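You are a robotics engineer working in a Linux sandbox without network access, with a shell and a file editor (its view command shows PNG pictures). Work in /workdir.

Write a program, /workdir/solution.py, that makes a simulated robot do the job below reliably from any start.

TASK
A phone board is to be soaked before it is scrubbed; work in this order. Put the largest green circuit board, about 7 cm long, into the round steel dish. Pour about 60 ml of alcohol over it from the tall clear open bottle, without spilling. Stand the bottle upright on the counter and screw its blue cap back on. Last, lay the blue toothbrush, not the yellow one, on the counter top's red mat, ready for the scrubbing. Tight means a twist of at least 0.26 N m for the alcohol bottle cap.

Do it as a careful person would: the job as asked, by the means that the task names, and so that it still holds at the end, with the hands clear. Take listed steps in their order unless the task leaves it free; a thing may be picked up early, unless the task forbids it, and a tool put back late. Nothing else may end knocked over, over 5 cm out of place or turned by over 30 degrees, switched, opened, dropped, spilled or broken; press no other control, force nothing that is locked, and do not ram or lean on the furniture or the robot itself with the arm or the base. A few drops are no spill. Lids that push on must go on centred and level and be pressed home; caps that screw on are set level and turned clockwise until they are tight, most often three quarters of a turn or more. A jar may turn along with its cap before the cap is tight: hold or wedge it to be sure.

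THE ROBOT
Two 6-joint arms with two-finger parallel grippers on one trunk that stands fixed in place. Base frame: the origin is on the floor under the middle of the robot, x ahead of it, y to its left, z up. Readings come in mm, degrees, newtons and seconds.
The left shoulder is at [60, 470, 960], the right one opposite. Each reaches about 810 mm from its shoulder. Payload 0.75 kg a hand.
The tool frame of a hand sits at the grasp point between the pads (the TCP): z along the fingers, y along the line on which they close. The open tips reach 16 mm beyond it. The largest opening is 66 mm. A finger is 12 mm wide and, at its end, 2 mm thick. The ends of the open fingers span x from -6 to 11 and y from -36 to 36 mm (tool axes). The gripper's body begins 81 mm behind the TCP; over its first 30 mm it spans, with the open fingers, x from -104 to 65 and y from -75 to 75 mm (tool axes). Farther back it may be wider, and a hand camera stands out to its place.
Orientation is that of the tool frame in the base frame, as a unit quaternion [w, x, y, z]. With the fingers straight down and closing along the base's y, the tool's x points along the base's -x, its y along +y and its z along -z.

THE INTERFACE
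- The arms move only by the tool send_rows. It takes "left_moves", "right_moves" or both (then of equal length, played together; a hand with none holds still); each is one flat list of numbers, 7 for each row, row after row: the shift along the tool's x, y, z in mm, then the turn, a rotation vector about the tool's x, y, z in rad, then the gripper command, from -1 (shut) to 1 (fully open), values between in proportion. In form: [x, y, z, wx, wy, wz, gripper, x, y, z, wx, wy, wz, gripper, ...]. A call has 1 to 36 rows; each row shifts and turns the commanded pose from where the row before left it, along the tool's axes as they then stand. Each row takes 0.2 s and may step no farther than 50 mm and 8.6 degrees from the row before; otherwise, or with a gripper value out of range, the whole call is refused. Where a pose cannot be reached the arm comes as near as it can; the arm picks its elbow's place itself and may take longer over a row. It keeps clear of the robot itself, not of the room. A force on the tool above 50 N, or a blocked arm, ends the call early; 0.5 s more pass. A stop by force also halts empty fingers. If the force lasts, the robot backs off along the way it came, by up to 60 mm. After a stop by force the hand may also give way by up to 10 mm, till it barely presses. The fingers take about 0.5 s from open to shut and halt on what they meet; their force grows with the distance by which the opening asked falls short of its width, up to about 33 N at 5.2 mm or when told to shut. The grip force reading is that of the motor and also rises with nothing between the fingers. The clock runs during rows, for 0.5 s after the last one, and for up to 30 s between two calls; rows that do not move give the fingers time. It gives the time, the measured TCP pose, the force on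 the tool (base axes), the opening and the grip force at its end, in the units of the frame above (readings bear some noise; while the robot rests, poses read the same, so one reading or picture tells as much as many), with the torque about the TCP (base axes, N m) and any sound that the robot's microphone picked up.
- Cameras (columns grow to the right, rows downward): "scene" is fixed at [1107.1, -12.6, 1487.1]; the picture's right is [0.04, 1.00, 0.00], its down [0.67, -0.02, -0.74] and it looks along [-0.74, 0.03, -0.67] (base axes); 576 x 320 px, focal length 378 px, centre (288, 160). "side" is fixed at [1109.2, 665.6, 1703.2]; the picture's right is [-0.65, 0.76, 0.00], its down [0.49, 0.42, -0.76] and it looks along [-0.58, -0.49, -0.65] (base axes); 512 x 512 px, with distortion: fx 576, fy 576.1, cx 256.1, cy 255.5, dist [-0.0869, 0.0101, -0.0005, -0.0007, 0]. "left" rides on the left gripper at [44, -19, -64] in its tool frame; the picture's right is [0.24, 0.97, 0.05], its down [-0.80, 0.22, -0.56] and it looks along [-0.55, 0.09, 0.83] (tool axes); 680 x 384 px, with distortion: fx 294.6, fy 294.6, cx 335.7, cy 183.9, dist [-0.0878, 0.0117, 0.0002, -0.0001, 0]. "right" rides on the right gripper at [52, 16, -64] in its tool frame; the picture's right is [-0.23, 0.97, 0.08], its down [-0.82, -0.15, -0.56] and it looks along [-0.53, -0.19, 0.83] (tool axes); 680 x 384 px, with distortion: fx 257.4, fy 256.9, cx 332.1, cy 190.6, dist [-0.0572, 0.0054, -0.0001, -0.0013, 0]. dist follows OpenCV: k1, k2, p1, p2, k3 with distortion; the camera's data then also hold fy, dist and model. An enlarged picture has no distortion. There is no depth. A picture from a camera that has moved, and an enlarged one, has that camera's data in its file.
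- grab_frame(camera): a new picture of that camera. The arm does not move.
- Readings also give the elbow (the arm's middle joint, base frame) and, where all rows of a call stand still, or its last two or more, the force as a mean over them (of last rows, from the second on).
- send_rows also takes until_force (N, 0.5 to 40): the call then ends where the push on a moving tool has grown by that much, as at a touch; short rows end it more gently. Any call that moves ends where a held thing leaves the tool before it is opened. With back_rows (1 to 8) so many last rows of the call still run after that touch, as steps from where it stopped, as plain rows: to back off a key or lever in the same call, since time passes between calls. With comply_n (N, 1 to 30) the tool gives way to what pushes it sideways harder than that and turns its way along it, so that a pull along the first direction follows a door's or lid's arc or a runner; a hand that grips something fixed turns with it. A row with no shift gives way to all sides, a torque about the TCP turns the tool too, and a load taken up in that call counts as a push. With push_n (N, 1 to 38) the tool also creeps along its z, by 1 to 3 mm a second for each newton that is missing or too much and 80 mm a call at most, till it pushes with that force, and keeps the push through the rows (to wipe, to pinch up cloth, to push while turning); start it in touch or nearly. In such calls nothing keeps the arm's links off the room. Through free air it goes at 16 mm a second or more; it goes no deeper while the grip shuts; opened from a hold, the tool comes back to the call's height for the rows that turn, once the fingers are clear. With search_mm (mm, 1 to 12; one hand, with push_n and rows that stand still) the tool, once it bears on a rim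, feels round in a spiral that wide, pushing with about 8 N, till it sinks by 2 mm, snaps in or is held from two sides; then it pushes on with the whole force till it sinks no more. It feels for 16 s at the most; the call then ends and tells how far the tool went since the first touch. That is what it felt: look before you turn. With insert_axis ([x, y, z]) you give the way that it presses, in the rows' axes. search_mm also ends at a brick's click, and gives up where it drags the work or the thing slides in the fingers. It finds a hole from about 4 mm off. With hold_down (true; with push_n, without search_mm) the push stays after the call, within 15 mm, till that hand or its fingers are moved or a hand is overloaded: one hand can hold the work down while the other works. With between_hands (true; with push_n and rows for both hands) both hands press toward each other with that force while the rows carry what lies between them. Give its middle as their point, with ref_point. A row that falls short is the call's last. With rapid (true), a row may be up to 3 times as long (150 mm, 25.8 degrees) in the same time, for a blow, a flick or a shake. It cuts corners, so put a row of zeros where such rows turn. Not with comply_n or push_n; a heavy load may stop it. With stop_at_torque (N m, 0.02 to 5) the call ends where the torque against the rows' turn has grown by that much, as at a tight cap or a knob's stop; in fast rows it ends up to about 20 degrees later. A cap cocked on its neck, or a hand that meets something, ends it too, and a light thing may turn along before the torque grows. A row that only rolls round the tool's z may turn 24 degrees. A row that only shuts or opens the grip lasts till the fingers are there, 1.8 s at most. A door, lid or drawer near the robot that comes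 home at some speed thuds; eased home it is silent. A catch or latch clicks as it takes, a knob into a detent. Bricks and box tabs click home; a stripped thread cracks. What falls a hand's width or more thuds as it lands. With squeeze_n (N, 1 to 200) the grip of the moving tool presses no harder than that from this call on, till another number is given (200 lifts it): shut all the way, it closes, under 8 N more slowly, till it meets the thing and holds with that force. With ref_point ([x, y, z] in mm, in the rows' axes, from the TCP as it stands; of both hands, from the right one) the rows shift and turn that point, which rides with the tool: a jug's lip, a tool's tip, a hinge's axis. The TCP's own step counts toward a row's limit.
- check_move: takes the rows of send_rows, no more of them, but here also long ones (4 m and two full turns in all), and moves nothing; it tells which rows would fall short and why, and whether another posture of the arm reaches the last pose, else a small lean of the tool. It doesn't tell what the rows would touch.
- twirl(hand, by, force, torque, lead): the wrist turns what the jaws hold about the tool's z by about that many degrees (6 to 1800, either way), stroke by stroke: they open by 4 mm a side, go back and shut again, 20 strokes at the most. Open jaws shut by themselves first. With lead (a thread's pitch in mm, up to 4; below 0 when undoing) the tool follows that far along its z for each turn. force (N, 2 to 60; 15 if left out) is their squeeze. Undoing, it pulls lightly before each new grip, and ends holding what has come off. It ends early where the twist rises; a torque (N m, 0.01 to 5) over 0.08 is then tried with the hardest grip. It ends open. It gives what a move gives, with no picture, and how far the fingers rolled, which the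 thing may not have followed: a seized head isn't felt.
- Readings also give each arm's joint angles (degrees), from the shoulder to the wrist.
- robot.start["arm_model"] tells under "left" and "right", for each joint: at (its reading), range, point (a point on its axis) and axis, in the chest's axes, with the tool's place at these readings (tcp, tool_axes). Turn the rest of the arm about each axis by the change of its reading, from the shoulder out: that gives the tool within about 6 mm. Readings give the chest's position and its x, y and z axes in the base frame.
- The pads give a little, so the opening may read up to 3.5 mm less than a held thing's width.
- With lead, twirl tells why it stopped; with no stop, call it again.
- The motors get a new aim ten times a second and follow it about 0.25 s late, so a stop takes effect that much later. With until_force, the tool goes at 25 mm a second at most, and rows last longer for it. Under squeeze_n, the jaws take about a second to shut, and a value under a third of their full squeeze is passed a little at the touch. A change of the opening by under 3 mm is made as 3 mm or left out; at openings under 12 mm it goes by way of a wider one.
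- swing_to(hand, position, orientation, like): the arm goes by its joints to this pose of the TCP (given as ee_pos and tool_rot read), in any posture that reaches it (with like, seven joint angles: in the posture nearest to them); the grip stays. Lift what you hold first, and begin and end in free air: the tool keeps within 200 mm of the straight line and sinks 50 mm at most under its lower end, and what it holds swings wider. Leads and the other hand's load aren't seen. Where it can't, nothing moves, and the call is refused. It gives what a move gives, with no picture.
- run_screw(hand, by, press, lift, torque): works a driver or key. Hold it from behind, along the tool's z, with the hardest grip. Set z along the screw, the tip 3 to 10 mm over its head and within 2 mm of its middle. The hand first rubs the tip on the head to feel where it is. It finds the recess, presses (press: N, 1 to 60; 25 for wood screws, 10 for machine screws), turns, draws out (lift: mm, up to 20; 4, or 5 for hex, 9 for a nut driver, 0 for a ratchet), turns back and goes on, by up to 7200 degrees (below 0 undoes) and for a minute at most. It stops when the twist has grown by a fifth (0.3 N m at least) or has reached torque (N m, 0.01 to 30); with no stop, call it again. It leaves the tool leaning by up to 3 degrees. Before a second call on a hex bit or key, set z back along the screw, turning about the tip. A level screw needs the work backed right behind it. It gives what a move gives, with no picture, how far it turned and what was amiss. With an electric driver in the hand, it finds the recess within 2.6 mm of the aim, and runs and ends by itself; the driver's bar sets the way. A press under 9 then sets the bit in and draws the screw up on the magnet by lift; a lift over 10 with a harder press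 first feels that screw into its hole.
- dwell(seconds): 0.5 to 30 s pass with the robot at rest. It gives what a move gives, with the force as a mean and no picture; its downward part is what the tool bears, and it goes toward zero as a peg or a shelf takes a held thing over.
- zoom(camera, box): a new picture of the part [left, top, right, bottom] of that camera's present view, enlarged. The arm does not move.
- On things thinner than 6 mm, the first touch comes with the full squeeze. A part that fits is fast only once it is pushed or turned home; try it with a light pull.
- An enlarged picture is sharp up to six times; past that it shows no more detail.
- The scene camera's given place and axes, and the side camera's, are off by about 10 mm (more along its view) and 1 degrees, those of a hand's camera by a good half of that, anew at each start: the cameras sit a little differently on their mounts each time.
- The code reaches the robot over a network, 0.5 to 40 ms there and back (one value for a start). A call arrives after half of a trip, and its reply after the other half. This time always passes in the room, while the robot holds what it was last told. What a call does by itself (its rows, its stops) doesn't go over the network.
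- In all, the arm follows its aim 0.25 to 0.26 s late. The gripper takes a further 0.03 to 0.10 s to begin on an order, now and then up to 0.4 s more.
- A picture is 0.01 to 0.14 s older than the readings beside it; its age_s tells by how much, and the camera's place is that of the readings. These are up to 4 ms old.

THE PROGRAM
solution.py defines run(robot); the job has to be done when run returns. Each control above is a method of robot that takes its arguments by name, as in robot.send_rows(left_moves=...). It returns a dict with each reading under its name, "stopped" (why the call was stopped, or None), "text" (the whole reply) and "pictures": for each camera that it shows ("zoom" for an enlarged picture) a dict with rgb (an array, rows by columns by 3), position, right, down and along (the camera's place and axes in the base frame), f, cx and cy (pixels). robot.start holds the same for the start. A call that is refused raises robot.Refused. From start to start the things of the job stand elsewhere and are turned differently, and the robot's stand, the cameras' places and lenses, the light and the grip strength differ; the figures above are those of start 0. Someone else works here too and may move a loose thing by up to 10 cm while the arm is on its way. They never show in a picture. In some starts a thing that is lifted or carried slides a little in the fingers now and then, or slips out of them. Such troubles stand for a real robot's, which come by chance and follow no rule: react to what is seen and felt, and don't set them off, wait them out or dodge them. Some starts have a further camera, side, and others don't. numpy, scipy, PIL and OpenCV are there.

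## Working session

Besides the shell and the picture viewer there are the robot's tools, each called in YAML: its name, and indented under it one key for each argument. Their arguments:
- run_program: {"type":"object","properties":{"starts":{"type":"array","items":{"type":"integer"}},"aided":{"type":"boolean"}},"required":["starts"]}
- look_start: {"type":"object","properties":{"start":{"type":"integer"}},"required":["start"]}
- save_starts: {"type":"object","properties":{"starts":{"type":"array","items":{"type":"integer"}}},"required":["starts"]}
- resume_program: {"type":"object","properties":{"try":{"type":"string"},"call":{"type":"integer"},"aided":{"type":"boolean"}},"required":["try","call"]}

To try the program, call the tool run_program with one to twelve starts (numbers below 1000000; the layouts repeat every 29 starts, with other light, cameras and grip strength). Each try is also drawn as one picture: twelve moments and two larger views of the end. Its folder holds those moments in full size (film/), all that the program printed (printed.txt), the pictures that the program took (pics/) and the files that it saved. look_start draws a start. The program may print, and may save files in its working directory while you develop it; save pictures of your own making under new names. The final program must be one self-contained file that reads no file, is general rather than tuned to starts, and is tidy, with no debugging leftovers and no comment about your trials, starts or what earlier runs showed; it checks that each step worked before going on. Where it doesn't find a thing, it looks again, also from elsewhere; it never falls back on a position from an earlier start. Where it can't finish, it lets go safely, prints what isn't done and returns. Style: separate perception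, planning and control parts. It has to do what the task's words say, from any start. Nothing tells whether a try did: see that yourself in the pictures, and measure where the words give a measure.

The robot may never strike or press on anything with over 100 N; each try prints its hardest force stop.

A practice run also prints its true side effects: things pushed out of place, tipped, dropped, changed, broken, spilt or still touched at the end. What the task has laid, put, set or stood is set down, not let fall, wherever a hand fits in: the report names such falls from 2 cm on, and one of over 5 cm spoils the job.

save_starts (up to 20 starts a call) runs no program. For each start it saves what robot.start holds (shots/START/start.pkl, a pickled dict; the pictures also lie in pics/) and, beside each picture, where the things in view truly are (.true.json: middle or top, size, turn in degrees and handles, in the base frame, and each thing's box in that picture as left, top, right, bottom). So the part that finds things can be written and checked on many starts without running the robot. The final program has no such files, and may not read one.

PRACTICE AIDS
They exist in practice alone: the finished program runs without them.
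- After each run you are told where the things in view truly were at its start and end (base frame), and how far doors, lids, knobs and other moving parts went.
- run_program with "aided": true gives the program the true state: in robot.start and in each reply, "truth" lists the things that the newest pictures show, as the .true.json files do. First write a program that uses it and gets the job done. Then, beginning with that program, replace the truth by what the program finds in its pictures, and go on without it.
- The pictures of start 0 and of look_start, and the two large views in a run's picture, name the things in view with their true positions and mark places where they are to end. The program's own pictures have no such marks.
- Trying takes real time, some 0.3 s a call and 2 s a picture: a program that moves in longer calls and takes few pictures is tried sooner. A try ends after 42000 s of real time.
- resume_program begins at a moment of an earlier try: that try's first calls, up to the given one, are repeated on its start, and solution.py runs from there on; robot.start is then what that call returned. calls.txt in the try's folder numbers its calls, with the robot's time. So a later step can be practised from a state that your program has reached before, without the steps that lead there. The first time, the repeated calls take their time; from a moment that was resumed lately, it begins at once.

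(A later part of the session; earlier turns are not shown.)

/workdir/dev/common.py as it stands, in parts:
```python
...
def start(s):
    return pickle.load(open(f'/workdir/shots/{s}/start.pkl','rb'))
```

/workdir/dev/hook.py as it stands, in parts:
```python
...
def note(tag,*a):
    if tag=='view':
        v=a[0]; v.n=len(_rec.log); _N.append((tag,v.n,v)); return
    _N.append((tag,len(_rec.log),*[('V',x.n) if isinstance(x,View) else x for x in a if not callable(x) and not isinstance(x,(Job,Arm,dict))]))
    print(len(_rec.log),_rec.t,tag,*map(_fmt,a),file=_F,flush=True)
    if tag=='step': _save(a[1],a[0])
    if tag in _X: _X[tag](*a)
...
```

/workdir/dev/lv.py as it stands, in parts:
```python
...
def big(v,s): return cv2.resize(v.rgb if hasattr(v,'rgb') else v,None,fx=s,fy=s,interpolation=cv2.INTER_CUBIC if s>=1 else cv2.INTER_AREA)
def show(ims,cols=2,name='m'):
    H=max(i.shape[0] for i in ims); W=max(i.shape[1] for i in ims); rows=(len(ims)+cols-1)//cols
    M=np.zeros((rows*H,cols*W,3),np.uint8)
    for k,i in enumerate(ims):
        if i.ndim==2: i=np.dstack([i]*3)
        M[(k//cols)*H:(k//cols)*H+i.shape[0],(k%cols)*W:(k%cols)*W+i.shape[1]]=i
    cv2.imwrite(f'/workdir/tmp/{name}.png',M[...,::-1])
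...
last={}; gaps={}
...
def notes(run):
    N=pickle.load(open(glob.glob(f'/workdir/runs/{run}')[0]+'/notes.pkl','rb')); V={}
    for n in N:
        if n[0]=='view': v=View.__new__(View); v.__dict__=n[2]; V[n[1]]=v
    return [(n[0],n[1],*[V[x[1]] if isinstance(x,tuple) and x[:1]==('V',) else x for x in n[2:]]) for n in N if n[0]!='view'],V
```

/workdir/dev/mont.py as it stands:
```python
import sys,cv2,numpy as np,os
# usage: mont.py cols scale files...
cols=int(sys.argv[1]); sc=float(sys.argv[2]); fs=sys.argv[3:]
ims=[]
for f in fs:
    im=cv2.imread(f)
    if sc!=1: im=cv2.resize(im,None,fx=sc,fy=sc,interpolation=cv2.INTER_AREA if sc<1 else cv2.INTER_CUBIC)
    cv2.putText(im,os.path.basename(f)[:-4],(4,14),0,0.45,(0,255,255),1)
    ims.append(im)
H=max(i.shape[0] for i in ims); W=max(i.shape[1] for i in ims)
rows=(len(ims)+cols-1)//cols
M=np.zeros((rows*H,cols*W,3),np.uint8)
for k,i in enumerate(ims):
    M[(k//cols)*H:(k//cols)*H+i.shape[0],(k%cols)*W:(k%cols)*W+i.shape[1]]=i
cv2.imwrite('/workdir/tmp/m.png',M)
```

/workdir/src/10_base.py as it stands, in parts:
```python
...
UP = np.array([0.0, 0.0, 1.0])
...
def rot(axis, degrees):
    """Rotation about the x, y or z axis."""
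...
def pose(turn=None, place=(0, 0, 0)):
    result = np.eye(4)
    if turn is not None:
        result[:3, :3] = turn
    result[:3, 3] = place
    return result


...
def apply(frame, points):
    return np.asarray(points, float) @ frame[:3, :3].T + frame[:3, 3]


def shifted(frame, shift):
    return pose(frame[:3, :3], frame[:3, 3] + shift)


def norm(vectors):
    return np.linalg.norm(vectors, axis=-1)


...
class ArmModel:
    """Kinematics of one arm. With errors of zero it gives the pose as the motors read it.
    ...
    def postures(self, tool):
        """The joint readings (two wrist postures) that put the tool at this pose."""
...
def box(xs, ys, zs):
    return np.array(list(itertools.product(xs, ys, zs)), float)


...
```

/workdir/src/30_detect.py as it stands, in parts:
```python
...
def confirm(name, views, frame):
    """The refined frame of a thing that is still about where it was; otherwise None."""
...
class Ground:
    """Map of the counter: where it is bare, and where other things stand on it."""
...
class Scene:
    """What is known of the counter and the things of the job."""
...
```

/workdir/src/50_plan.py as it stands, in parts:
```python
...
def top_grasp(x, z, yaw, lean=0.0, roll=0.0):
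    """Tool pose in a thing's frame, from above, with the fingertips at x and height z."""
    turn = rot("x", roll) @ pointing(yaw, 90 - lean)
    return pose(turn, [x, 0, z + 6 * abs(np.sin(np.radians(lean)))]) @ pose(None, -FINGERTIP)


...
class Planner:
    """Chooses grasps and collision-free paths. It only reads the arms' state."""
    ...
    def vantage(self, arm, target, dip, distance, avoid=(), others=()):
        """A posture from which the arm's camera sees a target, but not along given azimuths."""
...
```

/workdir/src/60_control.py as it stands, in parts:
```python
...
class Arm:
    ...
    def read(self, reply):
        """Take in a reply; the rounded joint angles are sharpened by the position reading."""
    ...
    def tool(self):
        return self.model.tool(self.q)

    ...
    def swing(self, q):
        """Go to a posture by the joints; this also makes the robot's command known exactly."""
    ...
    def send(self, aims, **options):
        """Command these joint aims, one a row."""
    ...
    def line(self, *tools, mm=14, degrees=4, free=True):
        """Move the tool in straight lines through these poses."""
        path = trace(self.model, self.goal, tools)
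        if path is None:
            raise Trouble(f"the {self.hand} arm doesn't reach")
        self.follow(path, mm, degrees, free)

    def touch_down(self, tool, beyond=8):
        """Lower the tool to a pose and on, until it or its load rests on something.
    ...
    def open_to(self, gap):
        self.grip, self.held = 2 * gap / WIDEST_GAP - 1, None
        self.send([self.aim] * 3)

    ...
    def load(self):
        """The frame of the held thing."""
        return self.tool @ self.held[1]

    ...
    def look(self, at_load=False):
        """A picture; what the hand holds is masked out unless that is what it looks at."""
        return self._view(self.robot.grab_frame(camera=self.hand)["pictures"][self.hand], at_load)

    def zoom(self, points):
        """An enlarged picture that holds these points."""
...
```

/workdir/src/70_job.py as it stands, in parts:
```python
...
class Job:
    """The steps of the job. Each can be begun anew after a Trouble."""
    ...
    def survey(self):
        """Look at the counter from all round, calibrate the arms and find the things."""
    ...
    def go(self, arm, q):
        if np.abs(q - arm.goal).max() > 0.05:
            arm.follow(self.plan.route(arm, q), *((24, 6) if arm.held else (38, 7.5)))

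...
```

```bash
cd /workdir && cat runs/009_start21/notes.txt | head -40; cat > dev/tr.py <<'E'
exec(open('/workdir/dev/lv.py').read())
# truth changes along a run
for run in sys.argv[1:]:
    st,log=pickle.load(open(glob.glob(f'runs/{run}')[0]+'/log.pkl','rb')); last={o['name']:np.r_[o.get('centre') or o['top'],o.get('tilt',0)] for o in st['truth']}
    for i,(n,k,r) in enumerate(log):
        if isinstance(r,str): print(i+1,'REFUSED',r); continue
        for o in r.get('truth') or []:
            p=np.r_[o.get('centre') or o['top'],o.get('tilt',0)]
            if norm(p-last.get(o['name'],p))>1.5: print(i+1,r.get('t'),o['name'],p,o['yaw'])
            last[o['name']]=p
E
python dev/tr.py 009_start21; python - <<'E'
import pickle
st,log=pickle.load(open('runs/009_start21/log.pkl','rb'))
for i in range(52,len(log)):
    n,k,r=log[i]; print(i+1,n,len(k.get('left_moves',[]))//7,[r.get(x) for x in('t','left_ee_pos','left_finger_gap','left_finger_force')],round(r['wall']-log[0][2]['wall']))
E
```

```text
0 0 step survey 
52 91.2 locate board 24 0.76 0.85 [409.6 192.1 770.9] 94.89
52 91.2 locate dish 24 0.40 0.93 [453.9  70.6 770.9] 0.00
52 91.2 locate bottle 24 0.79 0.62 [317.2 -79.7 772.4] 0.00
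52 91.2 locate cap 24 0.82 0.99 [ 346.1 -181.5  771.8] 0.00
52 91.2 locate brush 24 0.76 0.97 [ 399.3 -234.   770.4] -93.29
52 91.2 locate mat 24 0.84 1.00 [ 574.  -116.   770.5] 93.00
52 91.2 step put_board_in_dish 
56 110.8 confirm board 0.92 0.98 [0.  0.  0.3] 0.91
62 118.3 settle [1.9, 1.5, 2.4, 2.1, 1.5, 0.8]
63 118.3 confirm board 0.92 0.98 [-0.4 -0.   0.8] 0.11
64 120.5 touch 0 [-0.7  1.7  1. ] 9.80
65 121.8 touch 2 [-0.6  1.7  1. ] 12.30
67 125.2 hold board 41.80 [ 1.6  1.6 16.8]
Traceback (most recent call last):
  File "solution.py", line 1615, in run
    try: _run(_rec)
         ~~~~^^^^^^
  File "solution.py", line 1577, in run
    step()
    ~~~~^^
  File "solution.py", line 1473, in put_board_in_dish
    self.pick_up(arm, "board")
    ~~~~~~~~~~~~^^^^^^^^^^^^^^
  File "solution.py", line 1434, in pick_up
    arm.line(shifted(arm.tool, 25 * UP), mm=8)
    ~~~~~~~~^^^^^^^^^^^^^^^^^^^^^^^^^^^^^^^^^^
  File "solution.py", line 1211, in line
    self.follow(path, mm, degrees, free)
    ~~~~~~~~~~~^^^^^^^^^^^^^^^^^^^^^^^^^
  File "solution.py", line 1202, in follow
    self.play([*goals, goals[-1]])
    ~~~~~~~~~^^^^^^^^^^^^^^^^^^^^^
  File "solution.py", line 1187, in play
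    self.send(aims + aims[-1:])
    ~~~~~~~~~^^^^^^^^^^^^^^^^^^
  File "solution.py", line 1174, in send
    raise Trouble(f"the {self.hand} arm stopped: {self.reply['stopped']}")
<run_path>.Trouble: the left arm stopped: stopped in row 4 (left hand): the held thing left the tool; the commanded pose is now the measured one

67 125.2 donor board [411. 173. 776.   0.] 95.0
68 127.1 donor board [413. 168. 776.   0.] 96.0
53 send_rows 0 [106.6, [341.1, 401.1, 1090.1], 66.1, 0.0] 141
54 send_rows 3 [107.7, [341.1, 400.9, 1090.1], 60.0, 0.0] 143
55 send_rows 13 [110.8, [411.2, 191.1, 843.4], 60.0, 0.0] 146
56 grab_frame 0 [None, None, None, None] 147
57 send_rows 6 [112.7, [410.5, 190.7, 810.7], 60.0, 0.0] 149
58 send_rows 3 [113.8, [410.8, 189.9, 810.2], 60.0, 0.2] 150
59 send_rows 3 [114.9, [411.1, 188.2, 813.4], 60.0, 0.1] 151
60 send_rows 3 [116.0, [411.3, 187.3, 812.5], 60.0, 0.1] 152
61 send_rows 3 [117.1, [411.6, 188.0, 811.9], 60.0, 0.1] 153
62 send_rows 3 [118.3, [410.7, 189.6, 810.9], 60.0, 0.1] 154
63 grab_frame 0 [None, None, None, None] 155
64 send_rows 8 [120.5, [409.6, 190.4, 791.0], 60.0, 0.2] 157
65 send_rows 4 [121.8, [409.7, 190.4, 791.0], 60.3, 0.5] 159
66 send_rows 2 [122.7, [409.7, 190.5, 791.0], 60.0, 0.2] 161
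67 send_rows 5 [125.2, [408.7, 190.0, 790.8], 41.8, 15.1] 165
68 send_rows 7 [127.1, [409.8, 188.4, 807.2], 7.0, 0.1] 168
```

```bash
cd /workdir && cat > dev/sv.py <<'E'
exec(open('/workdir/dev/lv.py').read())
# show views: cols scale run:n,n run:tag ...
ims=[]
for a in sys.argv[3:]:
    run,w=a.split(':')
    for d in sorted(glob.glob('runs/'+run)):
        N,V=notes(d[5:])
        for x in w.split(','):
            for v in ([V[int(x)]] if x.isdigit() else list(V.values())[int(x):] if x[0]=='-' else [y for n in N if n[0]==x for y in n if isinstance(y,View)]):
                im=big(v,float(sys.argv[2])).copy(); cv2.putText(im,f'{d[14:]}:{v.n}',(4,16),0,.5,(255,255,0),2); ims.append(im)
show(ims,int(sys.argv[1]))
E
python dev/sv.py 2 1 009_start21:-2
```

```text
(no output)
```

View /workdir/tmp/m.png

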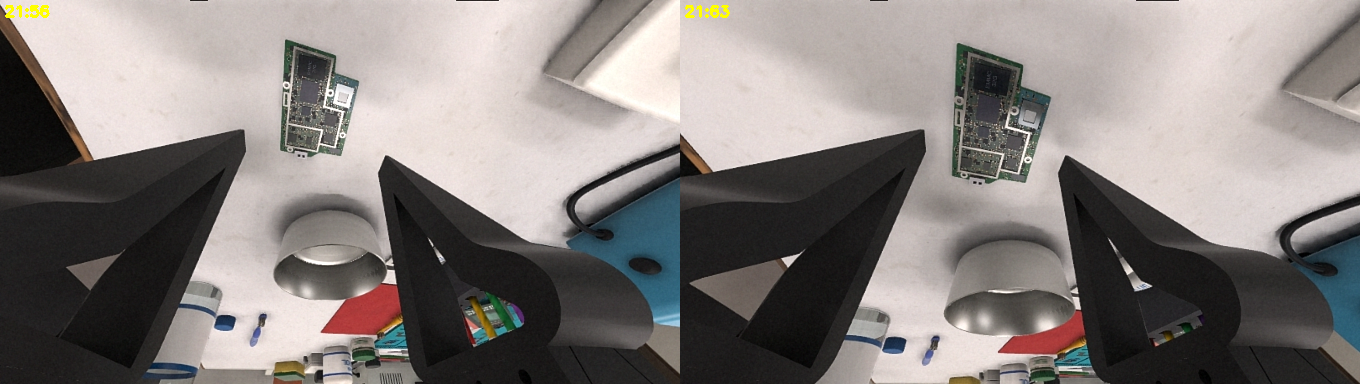

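```bash
cd /workdir && python - <<'E'
import pickle
st,log=pickle.load(open('runs/009_start21/log.pkl','rb'))
for i in range(61,len(log)):
    n,k,r=log[i]; print(i+1,n,[(o['centre'],o['yaw'],o['foot_top_z']) for o in r.get('truth',[]) if o['name']=='donor board'],r.get('left_ft_force'),r.get('left_tool_rot'))
print(log[-1][2]['text'][-400:])
E
ls runs/009_start21/film; python dev/mont.py 2 1 $(ls runs/009_start21/film/*.png | tail -2)
```

```text
62 send_rows [([410.0, 194.0, 776.0], 96.0, [774.0, 778.0])] [12.2, -11.6, -6.1] [0.004, 0.669, 0.743, 0.0]
63 grab_frame [([410.0, 194.0, 776.0], 96.0, [774.0, 778.0])] None None
64 send_rows [([410.0, 194.0, 776.0], 96.0, [774.0, 778.0])] [3.6, -1.7, 9.8] [0.004, 0.669, 0.743, 0.0]
65 send_rows [([410.0, 194.0, 776.0], 96.0, [774.0, 778.0])] [2.2, -0.8, 12.3] [0.004, 0.669, 0.743, 0.0]
66 send_rows [([410.0, 194.0, 776.0], 96.0, [774.0, 778.0])] [6.9, -5.6, 0.9] [0.004, 0.669, 0.743, 0.0]
67 send_rows [([411.0, 173.0, 776.0], 95.0, [774.0, 778.0])] [3.7, -3.5, 0.0] [0.003, 0.669, 0.743, -0.002]
68 send_rows [([413.0, 168.0, 776.0], 96.0, [774.0, 778.0])] [2.7, -2.7, 1.1] [0.005, 0.669, 0.743, 0.0]
er_gap: 66.1
right_finger_force: 0.0
right_joint angles: [13.3, -13.7, 0.0, 98.9, 1.8, 94.4, -39.7]
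right_elbow: [47.0, -472.9, 1265.8]
left joints allow a turn about the tool's z of: [130.0, -220.0]
chest position: [0.1, 0.1, 960.0]
chest axes: [[1.0, 0.0, 0.0], [0.0, 1.0, 0.0], [0.0, 0.0, 1.0]]
stopped in row 4 (left hand): the held thing left the tool; the commanded pose is now the measured one
00_0s.png
01_14s.png
02_19s.png
03_33s.png
04_48s.png
05_54s.png
06_66s.png
07_73s.png
08_91s.png
09_113s.png
10_120s.png
11_127s.png
```

View /workdir/runs/009_start21/film.png

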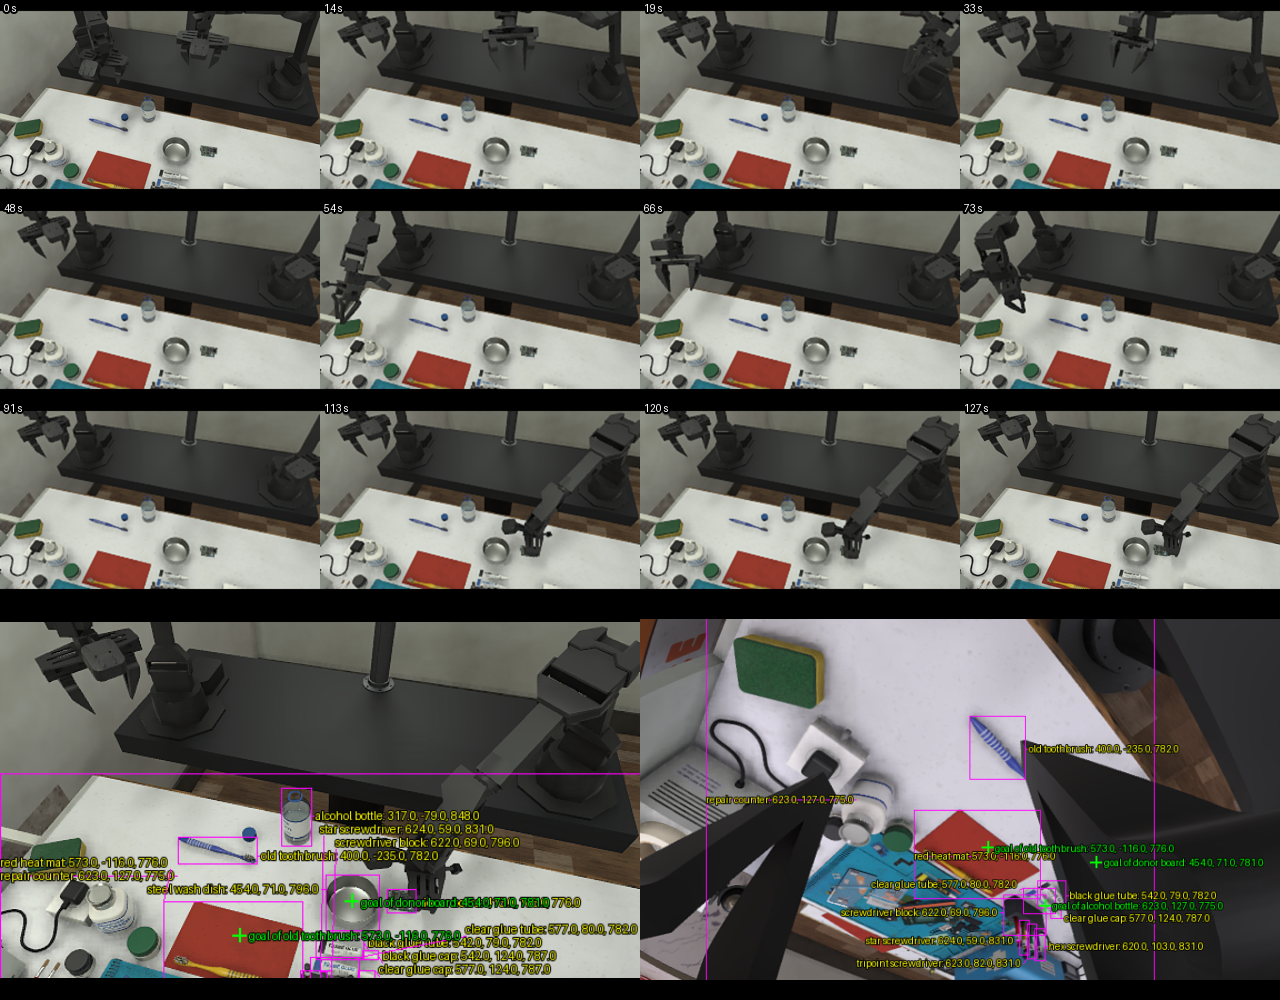

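```bash
cd /workdir && cat > solution.py <<'E'
def run(robot):
    def rows(g,n,z=0,**k):
        r=robot.send_rows(left_moves=[0,0,z,0,0,0,g]*n,**k)
        print(r['t'],r['left_finger_gap'],r['left_finger_force'],r['left_ee_pos'],[(o['centre'],o['yaw']) for o in r['truth'] if o['name']=='donor board'],r['stopped'])
    rows(48/33-1,2); robot.grab_frame(camera='left')
    rows(-1,1,squeeze_n=18); robot.grab_frame(camera='left')
    for i in range(3): rows(-1,2)
    robot.grab_frame(camera='left')
    rows(-1,4,-5); rows(-1,10); robot.grab_frame(camera='left')
E
```

```text
(no output)
```

resume_program:
  try: "009_start21"
  call: 66
  aided: true

```text
start 21: the program ran to its end; ended at 132 s after 11 calls; force stops 0; side effects: the hand isn't clear of donor board; picture: runs/010_start21/film.png
truly, at the start (base frame, mm): donor board middle [410.0, 194.0, 776.0], turned 96.0 degrees; steel wash dish middle [454.0, 71.0, 796.0], turned 65.0 degrees; alcohol bottle middle [317.0, -79.0, 848.0], turned 29.0 degrees; repair counter top [623.0, 127.0, 775.0], turned 90.0 degrees; old toothbrush middle [400.0, -235.0, 782.0], turned -93.0 degrees; red heat mat top [573.0, -116.0, 776.0], turned 90.0 degrees; alcohol bottle cap middle [347.0, -180.0, 782.0], turned 83.0 degrees; dispenser dish middle [593.0, -347.0, 873.0], slid to -0.0 (shut 0.0, open 5.0); alcohol dispenser middle [593.0, -347.0, 819.0], turned 120.0 degrees; flux tub lid middle [627.0, -269.0, 804.0], turned 75.0 degrees; flux tub middle [627.0, -269.0, 790.0], turned 75.0 degrees; toothbrush middle [634.0, -117.0, 784.0], turned 91.0 degrees; hot-air station plug middle [588.0, -433.0, 807.0], turned 90.0 degrees; cross screwdriver middle [621.0, 34.0, 831.0], turned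 90.0 degrees; black glue cap middle [542.0, 124.0, 787.0], turned -90.0 degrees; black glue tube middle [542.0, 79.0, 782.0], turned -90.0 degrees
truly, at the end (base frame, mm): donor board middle [414.0, 160.0, 776.0], turned 91.0 degrees; steel wash dish middle [454.0, 71.0, 796.0], turned 65.0 degrees; alcohol bottle middle [317.0, -79.0, 848.0], turned 29.0 degrees; repair counter top [623.0, 127.0, 775.0], turned 90.0 degrees; old toothbrush middle [400.0, -235.0, 782.0], turned -93.0 degrees; red heat mat top [573.0, -116.0, 776.0], turned 90.0 degrees; black glue cap middle [542.0, 124.0, 787.0], turned -90.0 degrees; black glue tube middle [542.0, 79.0, 782.0], turned -90.0 degrees; clear glue cap middle [577.0, 124.0, 787.0], turned -90.0 degrees; screen warmer plug middle [577.0, 296.0, 807.0], turned 90.0 degrees; clear glue tube middle [577.0, 80.0, 782.0], turned -90.0 degrees; hex screwdriver middle [620.0, 103.0, 831.0], turned 90.0 degrees; tripoint screwdriver middle [623.0, 82.0, 831.0], turned 90.0 degrees; screwdriver block middle [622.0, 69.0, 796.0], turned 90.0 degrees; cell charger plug middle [577.0, 385.0, 807.0], turned 90.0 degrees; screen warmer cord middle [659.0, 241.0, 790.0]
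truly, parts that move: dispenser dish slides from 0 (shut) to 5 (open) mm: -0 at the start, -0 to -0 on the way, -0 at the end
123.8 48.4 1.4 [409.3, 190.4, 790.7] [([410.0, 194.0, 776.0], 96.0)] None
125.0 41.8 16.2 [408.8, 190.3, 791.1] [([411.0, 171.0, 776.0], 95.0)] None
125.9 41.8 15.5 [408.8, 190.3, 791.1] [([411.0, 171.0, 776.0], 95.0)] None
126.8 41.8 15.4 [408.8, 190.3, 791.1] [([411.0, 171.0, 776.0], 95.0)] None
127.7 41.8 15.8 [408.8, 190.3, 791.1] [([411.0, 171.0, 776.0], 95.0)] None
129.3 9.9 0.1 [406.5, 192.2, 794.8] [([414.0, 160.0, 776.0], 91.0)] stopped in row 3 (left hand): the held thing left the tool; the commanded pose is now the measured one
131.8 0.0 25.9 [406.2, 192.2, 794.8] [([414.0, 160.0, 776.0], 91.0)] None
```

```bash
cd /workdir && ls runs/010_start21/pics | tail -12; python dev/mont.py 2 1 $(ls runs/010_start21/pics/*left.png | tail -4)
```

```text
085_left.json
085_left.png
087_left.json
087_left.png
092_left.json
092_left.png
095_left.json
095_left.png
```

View /workdir/tmp/m.png

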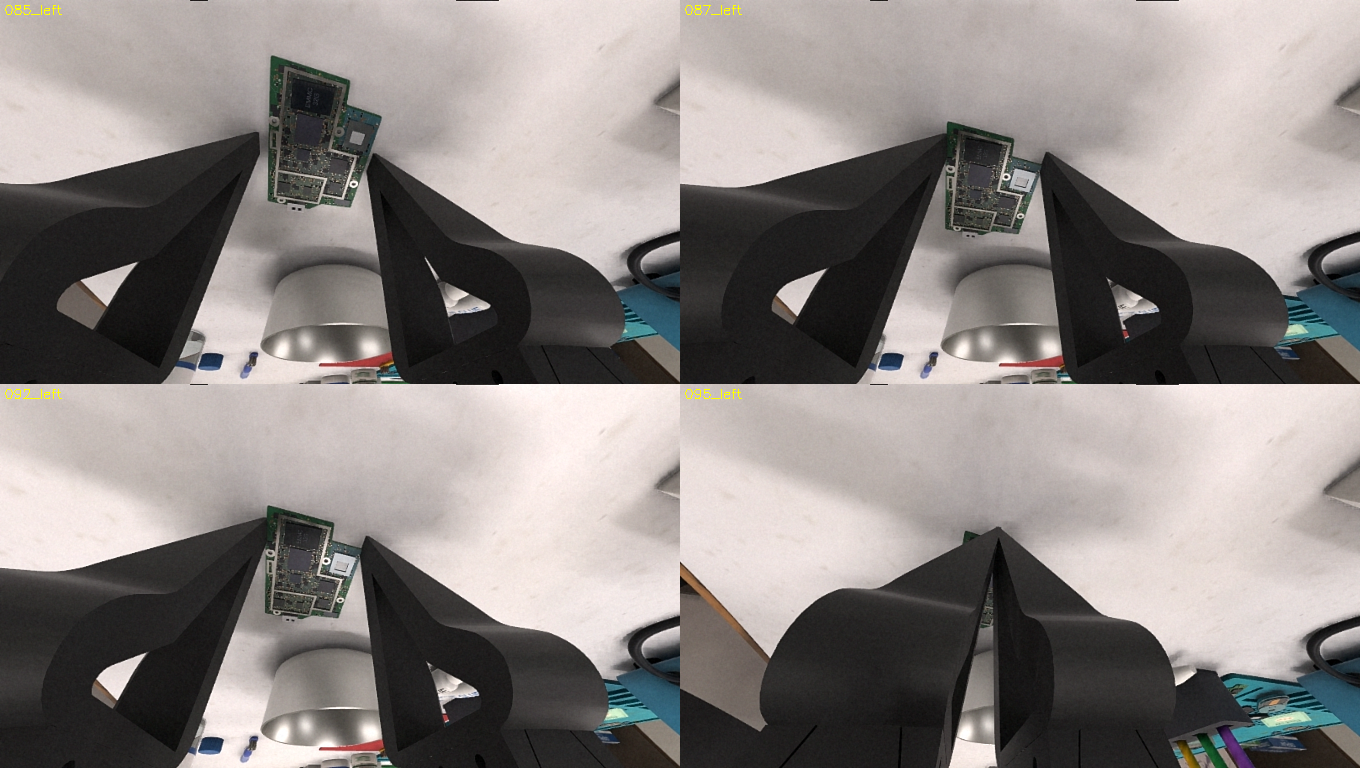

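```bash
cd /workdir && cat > dev/res.py <<'E'
def restore(robot,run0,step):
    import glob
    run0=glob.glob(f'/workdir/runs/{run0}_start{_S}')[0]
    robot.start=_pk.load(open(run0+'/log.pkl','rb'))[0]; d=_pk.load(open(f'{run0}/state_{step}.pkl','rb')); job=Job(robot); job.__dict__.update(d['job'])
    for a,s in zip(job.arms,d['arms']):
        for k,v in s.items():
            if k in('model','nominal'): m=ArmModel.__new__(ArmModel); m.__dict__=v; v=m
            setattr(a,k,v)
    G=Ground.__new__(Ground); G.__dict__=d['scene'][1]; job.scene=Scene(d['scene'][0],G,d['scene'][2]); job.plan=Planner(job.scene)
    return job
def tru(arm,name):
    o=[o for o in arm.reply['truth'] if o['name']==name][0]; return np.r_[o['centre'],o['yaw'],o['tilt']]
E
cat > dev/e5.py <<'E'
def _run(robot):
    job=restore(robot,'009','put_board_in_dish'); L=job.left; T=lambda:tru(L,'donor board')
    for mode,up,flip in (('s5',0,1),('p',0,1),('s18',1,1),('s18',-1.5,1),('s18',0,1),('s18',0,-1),('s5',0,-1),('s200',0,1)):
        L.open_to(60); t=T(); F=pose(rot('z',t[3]),[*t[:2],job.scene.counter]); tool=F@top_grasp(0,0,90-90*flip)
        job.go(L,L.model.postures(shifted(tool,25*UP))[0]); F=confirm('board',[L.look()],F); job.scene.things['board']=F; tool=F@top_grasp(0,0,90-90*flip)
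        h=L.touch_down(tool); z=L.tool[2,3]
        if up: L.line(shifted(L.tool,up*UP),free=False)
        L.open_to(48); t0=T(); z=L.tool[2,3]-z
        try:
            if mode=='p': L.open_to(44.5); L.open_to(39.5)
            else: L.grip=-1.; L.send([L.aim]*6,squeeze_n=float(mode[1:]))
            print(mode,up,flip,'h %.1f %.1f'%(h,z),L.gap,L.reply['left_finger_force'],T()-t0,end=' '); L.look(); a=L.tool
            L.line(shifted(a,14*UP),mm=5); L.send([L.aim]*10); print(L.gap,T()-t0); L.look(); L.line(a,mm=5,free=False)
        except Trouble as e: print('lost',T()-t0)
        L.grip=.8; L.send([L.aim]*4,squeeze_n=200); L.line(shifted(L.tool,30*UP))
E
cat src/*.py dev/hook.py dev/res.py dev/e5.py > solution.py
```

```text
(no output)
```

resume_program:
  try: "009_start21"
  call: 52
  aided: true

```text
start 21: the program ran to its end; ended at 263 s after 113 calls; force stops 0; side effects: none; picture: runs/011_start21/film.png
truly, at the start (base frame, mm): donor board middle [410.0, 194.0, 776.0], turned 96.0 degrees; steel wash dish middle [454.0, 71.0, 796.0], turned 65.0 degrees; alcohol bottle middle [317.0, -79.0, 848.0], turned 29.0 degrees; repair counter top [623.0, 127.0, 775.0], turned 90.0 degrees; old toothbrush middle [400.0, -235.0, 782.0], turned -93.0 degrees; red heat mat top [573.0, -116.0, 776.0], turned 90.0 degrees; alcohol bottle cap middle [347.0, -180.0, 782.0], turned 83.0 degrees; dispenser dish middle [593.0, -347.0, 873.0], slid to -0.0 (shut 0.0, open 5.0); alcohol dispenser middle [593.0, -347.0, 819.0], turned 120.0 degrees; flux tub lid middle [627.0, -269.0, 804.0], turned 75.0 degrees; flux tub middle [627.0, -269.0, 790.0], turned 75.0 degrees; toothbrush middle [634.0, -117.0, 784.0], turned 91.0 degrees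; hot-air station plug middle [588.0, -433.0, 807.0], turned 90.0 degrees; cross screwdriver middle [621.0, 34.0, 831.0], turned 90.0 degrees; black glue cap middle [542.0, 124.0, 787.0], turned -90.0 degrees; black glue tube middle [542.0, 79.0, 782.0], turned -90.0 degrees
truly, at the end (base frame, mm): donor board middle [410.0, 190.0, 776.0], turned 96.0 degrees; steel wash dish middle [375.0, 89.0, 796.0], turned 66.0 degrees; alcohol bottle middle [317.0, -79.0, 848.0], turned 29.0 degrees; repair counter top [623.0, 127.0, 775.0], turned 90.0 degrees; old toothbrush middle [400.0, -235.0, 782.0], turned -93.0 degrees; red heat mat top [573.0, -116.0, 776.0], turned 90.0 degrees; black glue cap middle [542.0, 124.0, 787.0], turned -90.0 degrees; black glue tube middle [542.0, 79.0, 782.0], turned -90.0 degrees; clear glue cap middle [577.0, 124.0, 787.0], turned -90.0 degrees; screen warmer plug middle [577.0, 296.0, 807.0], turned 90.0 degrees; clear glue tube middle [577.0, 80.0, 782.0], turned -90.0 degrees; hex screwdriver middle [620.0, 103.0, 831.0], turned 90.0 degrees; tripoint screwdriver middle [623.0, 82.0, 831.0], turned 90.0 degrees; screwdriver block middle [622.0, 69.0, 796.0], turned 90.0 degrees; star screwdriver middle [624.0, 59.0, 831.0], turned 90.0 degrees; cross screwdriver middle [621.0, 34.0, 831.0], turned 90.0 degrees
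truly, parts that move: dispenser dish slides from 0 (shut) to 5 (open) mm: -0 at the start, -0 to -0 on the way, -0 at the end
s5 0 1 h 1.3 0.0 42.3 4.7 [ 0. -4.  0.  0.  0.] lost [ 0. -4.  0.  0.  0.]
p 0 1 h 9.7 0.0 39.7 0.1 [0. 0. 0. 0. 0.] 39.7 [0. 0. 0. 0. 0.]
s18 1 1 h 8.7 11.9 0.9 0.3 [0. 0. 0. 0. 0.] 0.9 [0. 0. 0. 0. 0.]
s18 -1.5 1 h 9.7 1.1 0.3 0.1 [0. 0. 0. 0. 0.] 0.3 [0. 0. 0. 0. 0.]
s18 0 1 h 8.8 -0.1 0.9 0.0 [0. 0. 0. 0. 0.] 0.9 [0. 0. 0. 0. 0.]
s18 0 -1 h 7.0 0.0 0.0 0.0 [0. 0. 0. 0. 0.] 0.0 [0. 0. 0. 0. 0.]
s5 0 -1 h 7.8 0.3 0.0 9.5 [0. 0. 0. 0. 0.] 0.0 [0. 0. 0. 0. 0.]
s200 0 1 h 8.6 2.2 0.0 22.9 [0. 0. 0. 0. 0.] 0.0 [0. 0. 0. 0. 0.]
```

```bash
cd /workdir && python dev/tr.py 011_start21; python - <<'E'
import pickle,numpy as np
st,log=pickle.load(open('runs/011_start21/log.pkl','rb'))
for i in range(0,22):
    n,k,r=log[i]; m=np.reshape(k.get('left_moves',[]),(-1,7)); print(i+1,n,len(m),m[:,2].sum().round(1),[r.get(x) for x in('t','left_ee_pos','left_finger_gap','left_finger_force','stopped')])
E
```

```text
8 105.8 donor board [410. 190. 776.   0.] 96.0
44 154.4 steel wash dish [375.  89. 796.   0.] 66.0
1 send_rows 3 0.0 [92.5, [341.0, 401.1, 1089.7], 60.0, 0.0, None]
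2 send_rows 24 278.6 [97.9, [410.3, 197.7, 813.4], 60.0, 0.1, None]
3 grab_frame 0 0.0 [None, None, None, None, None]
4 send_rows 8 27.2 [100.1, [409.1, 197.1, 791.0], 60.0, 0.1, None]
5 send_rows 4 2.0 [101.5, [409.2, 197.1, 791.0], 60.0, 0.2, None]
6 send_rows 2 -15.2 [102.4, [409.2, 197.1, 791.0], 60.0, 0.1, None]
7 send_rows 3 0.0 [103.7, [409.1, 197.1, 791.0], 48.1, 0.1, None]
8 send_rows 6 0.0 [105.8, [409.1, 197.1, 791.0], 42.3, 4.7, None]
9 grab_frame 0 0.0 [None, None, None, None, None]
10 send_rows 6 -25.9 [107.5, [409.6, 196.3, 806.3], 26.7, 0.0, 'stopped in row 4 (left hand): the held thing left the tool; the commanded pose is now the measured one']
11 send_rows 4 0.0 [109.0, [409.9, 196.6, 806.3], 59.7, 0.0, None]
12 send_rows 6 -54.6 [110.7, [413.3, 194.4, 848.1], 59.7, 0.1, None]
13 send_rows 3 0.0 [111.8, [413.3, 194.4, 848.1], 59.7, 0.1, None]
14 send_rows 4 46.0 [113.2, [411.9, 191.7, 821.9], 59.7, 0.1, None]
15 grab_frame 0 0.0 [None, None, None, None, None]
16 send_rows 8 24.2 [115.4, [413.6, 189.9, 799.3], 59.7, 0.1, None]
17 send_rows 2 -21.7 [116.3, [414.6, 189.5, 800.6], 59.7, 0.0, None]
18 send_rows 3 0.0 [117.7, [414.4, 189.7, 800.6], 47.8, 0.1, None]
19 send_rows 3 0.0 [118.8, [413.9, 189.1, 800.7], 44.7, 0.0, None]
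20 send_rows 3 0.0 [119.9, [414.5, 190.0, 800.6], 39.7, 0.1, None]
21 grab_frame 0 0.0 [None, None, None, None, None]
22 send_rows 7 -27.0 [121.8, [417.7, 187.3, 825.2], 39.7, 0.1, None]
```

```bash
cd /workdir && cat > dev/e5.py <<'E'
def _run(robot):
    job=restore(robot,'009','put_board_in_dish'); L=job.left; R=job.right; T=lambda:tru(L,'donor board')
    for mode,up,flip,lean in (('p',0,1,0),('s18',0,-1,0),('s18',-2,1,0),('s200',0,1,0),('s18',0,1,15),('s18',0,1,-15),('s18',1.2,1,0),('s10',0,-1,0)):
        L.open_to(60); t=T(); F=pose(rot('z',t[3]),[*t[:2],job.scene.counter]); G=top_grasp(-8,0,90-90*flip,lean); tool=F@G
        job.go(L,L.model.postures(shifted(tool,25*UP))[0]); F=confirm('board',[L.look()],F); job.scene.things['board']=F; tool=F@G
        if up>0: L.line(shifted(tool,(up+h)*UP),mm=5); z=L.tool[2,3]-tool[2,3]
        elif up<0: L.line(shifted(tool,up*UP),mm=5,free=False); z=L.tool[2,3]-tool[2,3]
        else: z=h=L.touch_down(tool)
        L.open_to(48); t0=T(); lost=0
        try:
            if mode=='p': L.open_to(44.5); L.open_to(39.5)
            else: L.grip=-1.; L.send([L.aim]*6,squeeze_n=float(mode[1:]))
            print(mode,up,flip,lean,'h %.1f'%z,L.gap,L.reply['left_finger_force'],T()-t0,end=' '); L.zoom(apply(L.tool,box((-35,35),(-30,30),(5,16)))); a=L.tool
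            L.line(shifted(a,14*UP),mm=5); L.send([L.aim]*10); print(L.gap,T()-t0); L.look(); L.line(a,mm=5,free=False)
        except Trouble as e: print('lost',T()-t0); lost=1
        L.grip=.8; L.send([L.aim]*4,squeeze_n=200); L.line(shifted(L.tool,40*UP),free=not lost)
        if lost: L.swing(L.q)
E
cat src/*.py dev/hook.py dev/res.py dev/e5.py > solution.py
```

```text
(no output)
```

resume_program:
  try: "009_start21"
  call: 52
  aided: true

```text
start 21: the program ran to its end; ended at 173 s after 54 calls; force stops 0; side effects: none; picture: runs/012_start21/film.png
truly, at the start (base frame, mm): donor board middle [410.0, 194.0, 776.0], turned 96.0 degrees; steel wash dish middle [454.0, 71.0, 796.0], turned 65.0 degrees; alcohol bottle middle [317.0, -79.0, 848.0], turned 29.0 degrees; repair counter top [623.0, 127.0, 775.0], turned 90.0 degrees; old toothbrush middle [400.0, -235.0, 782.0], turned -93.0 degrees; red heat mat top [573.0, -116.0, 776.0], turned 90.0 degrees; alcohol bottle cap middle [347.0, -180.0, 782.0], turned 83.0 degrees; dispenser dish middle [593.0, -347.0, 873.0], slid to -0.0 (shut 0.0, open 5.0); alcohol dispenser middle [593.0, -347.0, 819.0], turned 120.0 degrees; flux tub lid middle [627.0, -269.0, 804.0], turned 75.0 degrees; flux tub middle [627.0, -269.0, 790.0], turned 75.0 degrees; toothbrush middle [634.0, -117.0, 784.0], turned 91.0 degrees; hot-air station plug middle [588.0, -433.0, 807.0], turned 90.0 degrees; cross screwdriver middle [621.0, 34.0, 831.0], turned 90.0 degrees; black glue cap middle [542.0, 124.0, 787.0], turned -90.0 degrees; black glue tube middle [542.0, 79.0, 782.0], turned -90.0 degrees
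truly, at the end (base frame, mm): donor board middle [421.0, 54.0, 776.0], turned 90.0 degrees; steel wash dish middle [441.0, -21.0, 796.0], turned 61.0 degrees; alcohol bottle middle [317.0, -79.0, 848.0], turned 29.0 degrees; repair counter top [623.0, 127.0, 775.0], turned 90.0 degrees; old toothbrush middle [400.0, -235.0, 782.0], turned -93.0 degrees; red heat mat top [573.0, -116.0, 776.0], turned 90.0 degrees; black glue tube middle [542.0, 79.0, 782.0], turned -90.0 degrees; black glue cap middle [542.0, 124.0, 787.0], turned -90.0 degrees; clear glue tube middle [577.0, 80.0, 782.0], turned -90.0 degrees; clear glue cap middle [577.0, 124.0, 787.0], turned -90.0 degrees; cross screwdriver middle [621.0, 34.0, 831.0], turned 90.0 degrees; screwdriver block middle [622.0, 69.0, 796.0], turned 90.0 degrees; star screwdriver middle [624.0, 59.0, 831.0], turned 90.0 degrees; tripoint screwdriver middle [623.0, 82.0, 831.0], turned 90.0 degrees; hex screwdriver middle [620.0, 103.0, 831.0], turned 90.0 degrees; alcohol bottle cap middle [347.0, -180.0, 782.0], turned 83.0 degrees
truly, parts that move: dispenser dish slides from 0 (shut) to 5 (open) mm: -0 at the start, -0 to -0 on the way, -0 at the end
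p 0 1 0 h 1.6 41.8 12.5 [  2. -29.   0.  -1.   0.] lost [  3. -32.   0.  -2.   0.]
s18 0 -1 0 h 1.3 41.8 15.0 [  2. -27.   0.   0.   0.] lost [  4. -28.   0.  -4.   0.]
s18 -2 1 0 h 1.1 41.8 16.3 [ -1. -37.   0.  -1.   0.] lost [  0. -40.   0.  -4.   0.]
s200 0 1 0 h 1.3 25.8 32.8 [  5. -40.   0.   0.   0.] lost [  4. -40.   0.   4.   0.]
: Input operand 0 does not have enough dimensions (has 0, gufunc core with signature (n?,k),(k,m?)->(n?,m?) requires 1)
```

```bash
cd /workdir && python dev/tr.py 012_start21; python dev/mont.py 2 1 $(ls runs/012_start21/pics/*zoom*.png | tail -4)
```

```text
9 106.1 donor board [412. 165. 776.   0.] 95.0
11 107.6 donor board [413. 162. 776.   0.] 94.0
22 127.2 donor board [415. 135. 776.   0.] 94.0
24 129.1 donor board [417. 134. 776.   0.] 90.0
24 129.1 steel wash dish [456.  67. 796.   0.] 65.0
29 140.8 steel wash dish [438. -12. 796.   0.] 63.0
33 147.1 donor board [416.  97. 776.   0.] 89.0
35 149.5 donor board [417.  94. 776.   0.] 86.0
46 164.5 donor board [422.  54. 776.   0.] 86.0
46 164.5 steel wash dish [439. -18. 796.   0.] 62.0
48 166.0 steel wash dish [441. -21. 796.   0.] 61.0
```

View /workdir/tmp/m.png

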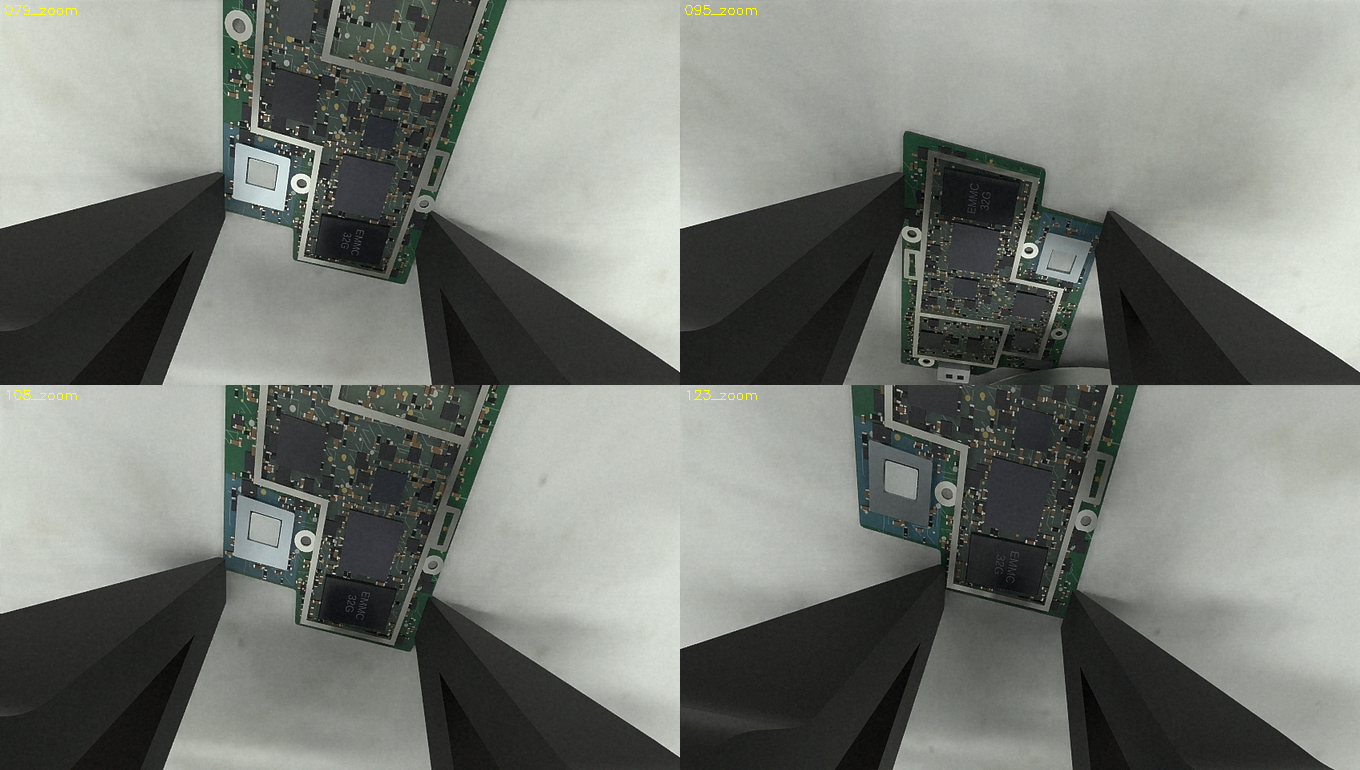

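```bash
cd /workdir && cat > dev/e5.py <<'E'
def _run(robot):
    if robot.start['t']>1: job=restore(robot,'013','put_board_in_dish')
    else: job=Job(robot); job.survey(); note('step','put_board_in_dish',job)
    L=job.left; R=job.right; T=lambda:tru(L,'donor board')
    try: job.go(R,job.plan.vantage(R,job.scene.things['board'][:3,3],18,300))
    except Trouble as e: print(e)
    for mode,up,lean,x,y in TRIALS:
        L.open_to(60); L.look(); L.open_to(60); t=T(); F=pose(rot('z',t[3]),[*t[:2],job.scene.counter]); flip=1 if F[0,0]-F[1,0]>0 else -1
        G=shifted(top_grasp(x,0,90-90*flip,lean),[0,y,0]); tool=F@G
        job.go(L,L.model.postures(shifted(tool,25*UP))[0]); C=confirm('board',[L.look()],F); F=F if C is None else C; job.scene.things['board']=F; tool=F@G
        if y: L.open_to(40)
        if up>0: L.line(shifted(tool,(up+h)*UP),mm=5); z=L.tool[2,3]-tool[2,3]
        elif up<0: L.line(shifted(tool,up*UP),mm=5,free=False); z=L.tool[2,3]-tool[2,3]
        else: z=h=L.touch_down(tool)
        L.open_to(32 if y else 47); t0=T(); lost=0; side=lambda:note('side',R.zoom(apply(F,box((-35,35),(-25,25),(0,20)))))
        try:
            L.grip=-1.; L.send([L.aim]*6,squeeze_n=float(mode))
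            print(mode,up,lean,x,'h %.1f'%z,L.gap,L.reply['left_finger_force'],T()-t0,end=' '); side(); a=L.tool
            L.line(shifted(a,14*UP),mm=3); L.send([L.aim]*10); print(L.gap,T()-t0); side(); L.line(a,mm=5,free=False)
        except Trouble as e: print('lost',T()-t0); lost=1
        L.grip=.8; L.send([L.aim]*4,squeeze_n=200); L.line(shifted(L.tool,40*UP),free=not lost)
        if lost: L.swing(L.q)
TRIALS=((3,0,0,-4,0),(7,0,25,-4,0),(7,0,-25,-4,0),(18,0,25,-4,0),(7,-8,0,-4,0),(7,0,0,-20,0),(18,0,0,26,8),(7,1,0,-4,0))
E
cat src/*.py dev/hook.py dev/res.py dev/e5.py > solution.py
```

```text
(no output)
```

run_program:
  starts: [0]
  aided: true

```text
start 0: the program ran to its end; ended at 266 s after 172 calls; force stops 1, the hardest at 50 N; side effects: none; picture: runs/013_start0/film.png
truly, at the start (base frame, mm): donor board middle [444.0, 333.0, 784.0], turned -119.0 degrees; steel wash dish middle [511.0, -4.0, 803.0], turned 31.0 degrees; alcohol bottle middle [395.0, -82.0, 856.0], turned 21.0 degrees; repair counter top [699.0, 156.0, 782.0], turned 94.0 degrees; old toothbrush middle [413.0, -293.0, 789.0], turned -108.0 degrees; red heat mat top [659.0, -93.0, 784.0], turned 96.0 degrees; alcohol bottle cap middle [436.0, -152.0, 790.0], turned 58.0 degrees; dispenser dish middle [697.0, -317.0, 881.0], slid to -0.0 (shut 0.0, open 5.0)
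truly, at the end (base frame, mm): donor board middle [446.0, 387.0, 784.0], turned -118.0 degrees; steel wash dish middle [511.0, -4.0, 803.0], turned 31.0 degrees; alcohol bottle middle [395.0, -82.0, 856.0], turned 21.0 degrees; repair counter top [699.0, 156.0, 782.0], turned 94.0 degrees; old toothbrush middle [413.0, -293.0, 789.0], turned -108.0 degrees; red heat mat top [659.0, -93.0, 784.0], turned 96.0 degrees; cell charger plug middle [638.0, 411.0, 815.0], turned 94.0 degrees; screen warmer plug middle [644.0, 322.0, 815.0], turned 94.0 degrees; UV lamp plug middle [633.0, 498.0, 815.0], turned 94.0 degrees; cell charger cord middle [712.0, 427.0, 803.0]; black glue cap middle [618.0, 144.0, 794.0], turned -86.0 degrees; shield drawer middle [646.0, 592.0, 848.0], slid to 0.0 (shut 0.0, open 90.0); sim tray drawer middle [646.0, 592.0, 799.0], slid to 0.0 (shut 0.0, open 90.0); motor drawer middle [646.0, 592.0, 897.0], slid to 0.0 (shut 0.0, open 90.0); black glue tube middle [621.0, 104.0, 789.0], turned -86.0 degrees; earpiece drawer middle [646.0, 592.0, 946.0], slid to -0.0 (shut 0.0, open 90.0)
truly, parts that move: dispenser dish slides from 0 (shut) to 5 (open) mm: -0 at the start, -0 to -0 on the way, -0 at the end; earpiece drawer slides from 0 (shut) to 90 (open) mm: -0 at the start, -0 to -0 on the way, -0 at the end; motor drawer slides from 0 (shut) to 90 (open) mm: 0 at the start, 0 to 0 on the way, 0 at the end; ringer drawer slides from 0 (shut) to 90 (open) mm: 0 at the start, 0 to 0 on the way, 0 at the end; shield drawer slides from 0 (shut) to 90 (open) mm: 0 at the start, 0 to 0 on the way, 0 at the end; sim tray drawer slides from 0 (shut) to 90 (open) mm: 0 at the start, 0 to 0 on the way, 0 at the end
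3 0 0 -4 h 0.2 42.4 4.4 [4. 7. 0. 0. 0.] lost [4. 9. 0. 0. 0.]
7 0 25 -4 h 0.6 42.2 8.0 [0. 2. 0. 0. 0.] lost [0. 4. 0. 0. 0.]
7 0 -25 -4 h -0.0 42.2 8.0 [3. 6. 0. 1. 0.] lost [1. 7. 0. 1. 0.]
18 0 25 -4 h 0.4 42.0 15.2 [3. 5. 0. 0. 0.] lost [ 5. 10.  0.  0.  0.]
7 -8 0 -4 h -0.1 50.7 6.8 [0. 0. 0. 0. 0.] 4.8 [0. 0. 0. 0. 0.]
7 0 0 -20 h 0.0 42.4 8.9 [1. 2. 0. 0. 0.] lost [1. 4. 0. 0. 0.]
18 0 0 26 h 0.5 13.9 17.2 [-2.  4.  0.  0.  0.] lost [-3.  4.  0.  0.  0.]
7 1 0 -4 h 0.8 42.2 8.7 [3. 7. 0. 1. 0.] lost [ 9.  7.  0. -1.  0.]
```

```bash
cd /workdir && python dev/sv.py 2 1 013_start0:side; python - <<'E'
import pickle,numpy as np
st,log=pickle.load(open('runs/013_start0/log.pkl','rb'))
for i in range(len(log)):
    n,k,r=log[i]
    if r.get('stopped'): print(i+1,n,[r.get(x) for x in('t','left_ee_pos','left_ft_force','left_finger_gap','left_finger_force')],r['stopped'][:70], log[i-1][2].get('left_ft_force'))
E
```

```text
65 send_rows [125.4, [445.8, 336.0, 808.2], [-0.9, -1.3, 1.0], 26.4, 0.1] stopped in row 4 (left hand): the held thing left the tool; the comman None
80 send_rows [143.4, [451.2, 351.2, 810.4], [1.6, 1.5, 0.7], 24.9, 0.0] stopped in row 4 (left hand): the held thing left the tool; the comman None
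95 send_rows [162.2, [446.8, 341.4, 807.9], [-1.2, 0.4, 0.5], 24.9, 0.1] stopped in row 4 (left hand): the held thing left the tool; the comman None
110 send_rows [181.2, [451.5, 361.2, 807.0], [-3.8, -1.2, 0.0], 7.2, 0.0] stopped in row 3 (left hand): the held thing left the tool; the comman None
140 send_rows [227.9, [441.5, 389.0, 808.6], [-2.8, 1.0, -1.3], 15.4, 0.1] stopped in row 4 (left hand): the held thing left the tool; the comman None
156 send_rows [247.1, [428.3, 348.1, 807.3], [0.2, -1.2, 0.0], 0.0, 18.9] stopped in row 4 (left hand): the held thing left the tool; the comman None
169 send_rows [261.5, [438.1, 381.1, 802.8], [-4.4, 1.6, 2.7], 33.6, 0.1] stopped in row 3 (left hand): the force on the tool passed its limit a None
```

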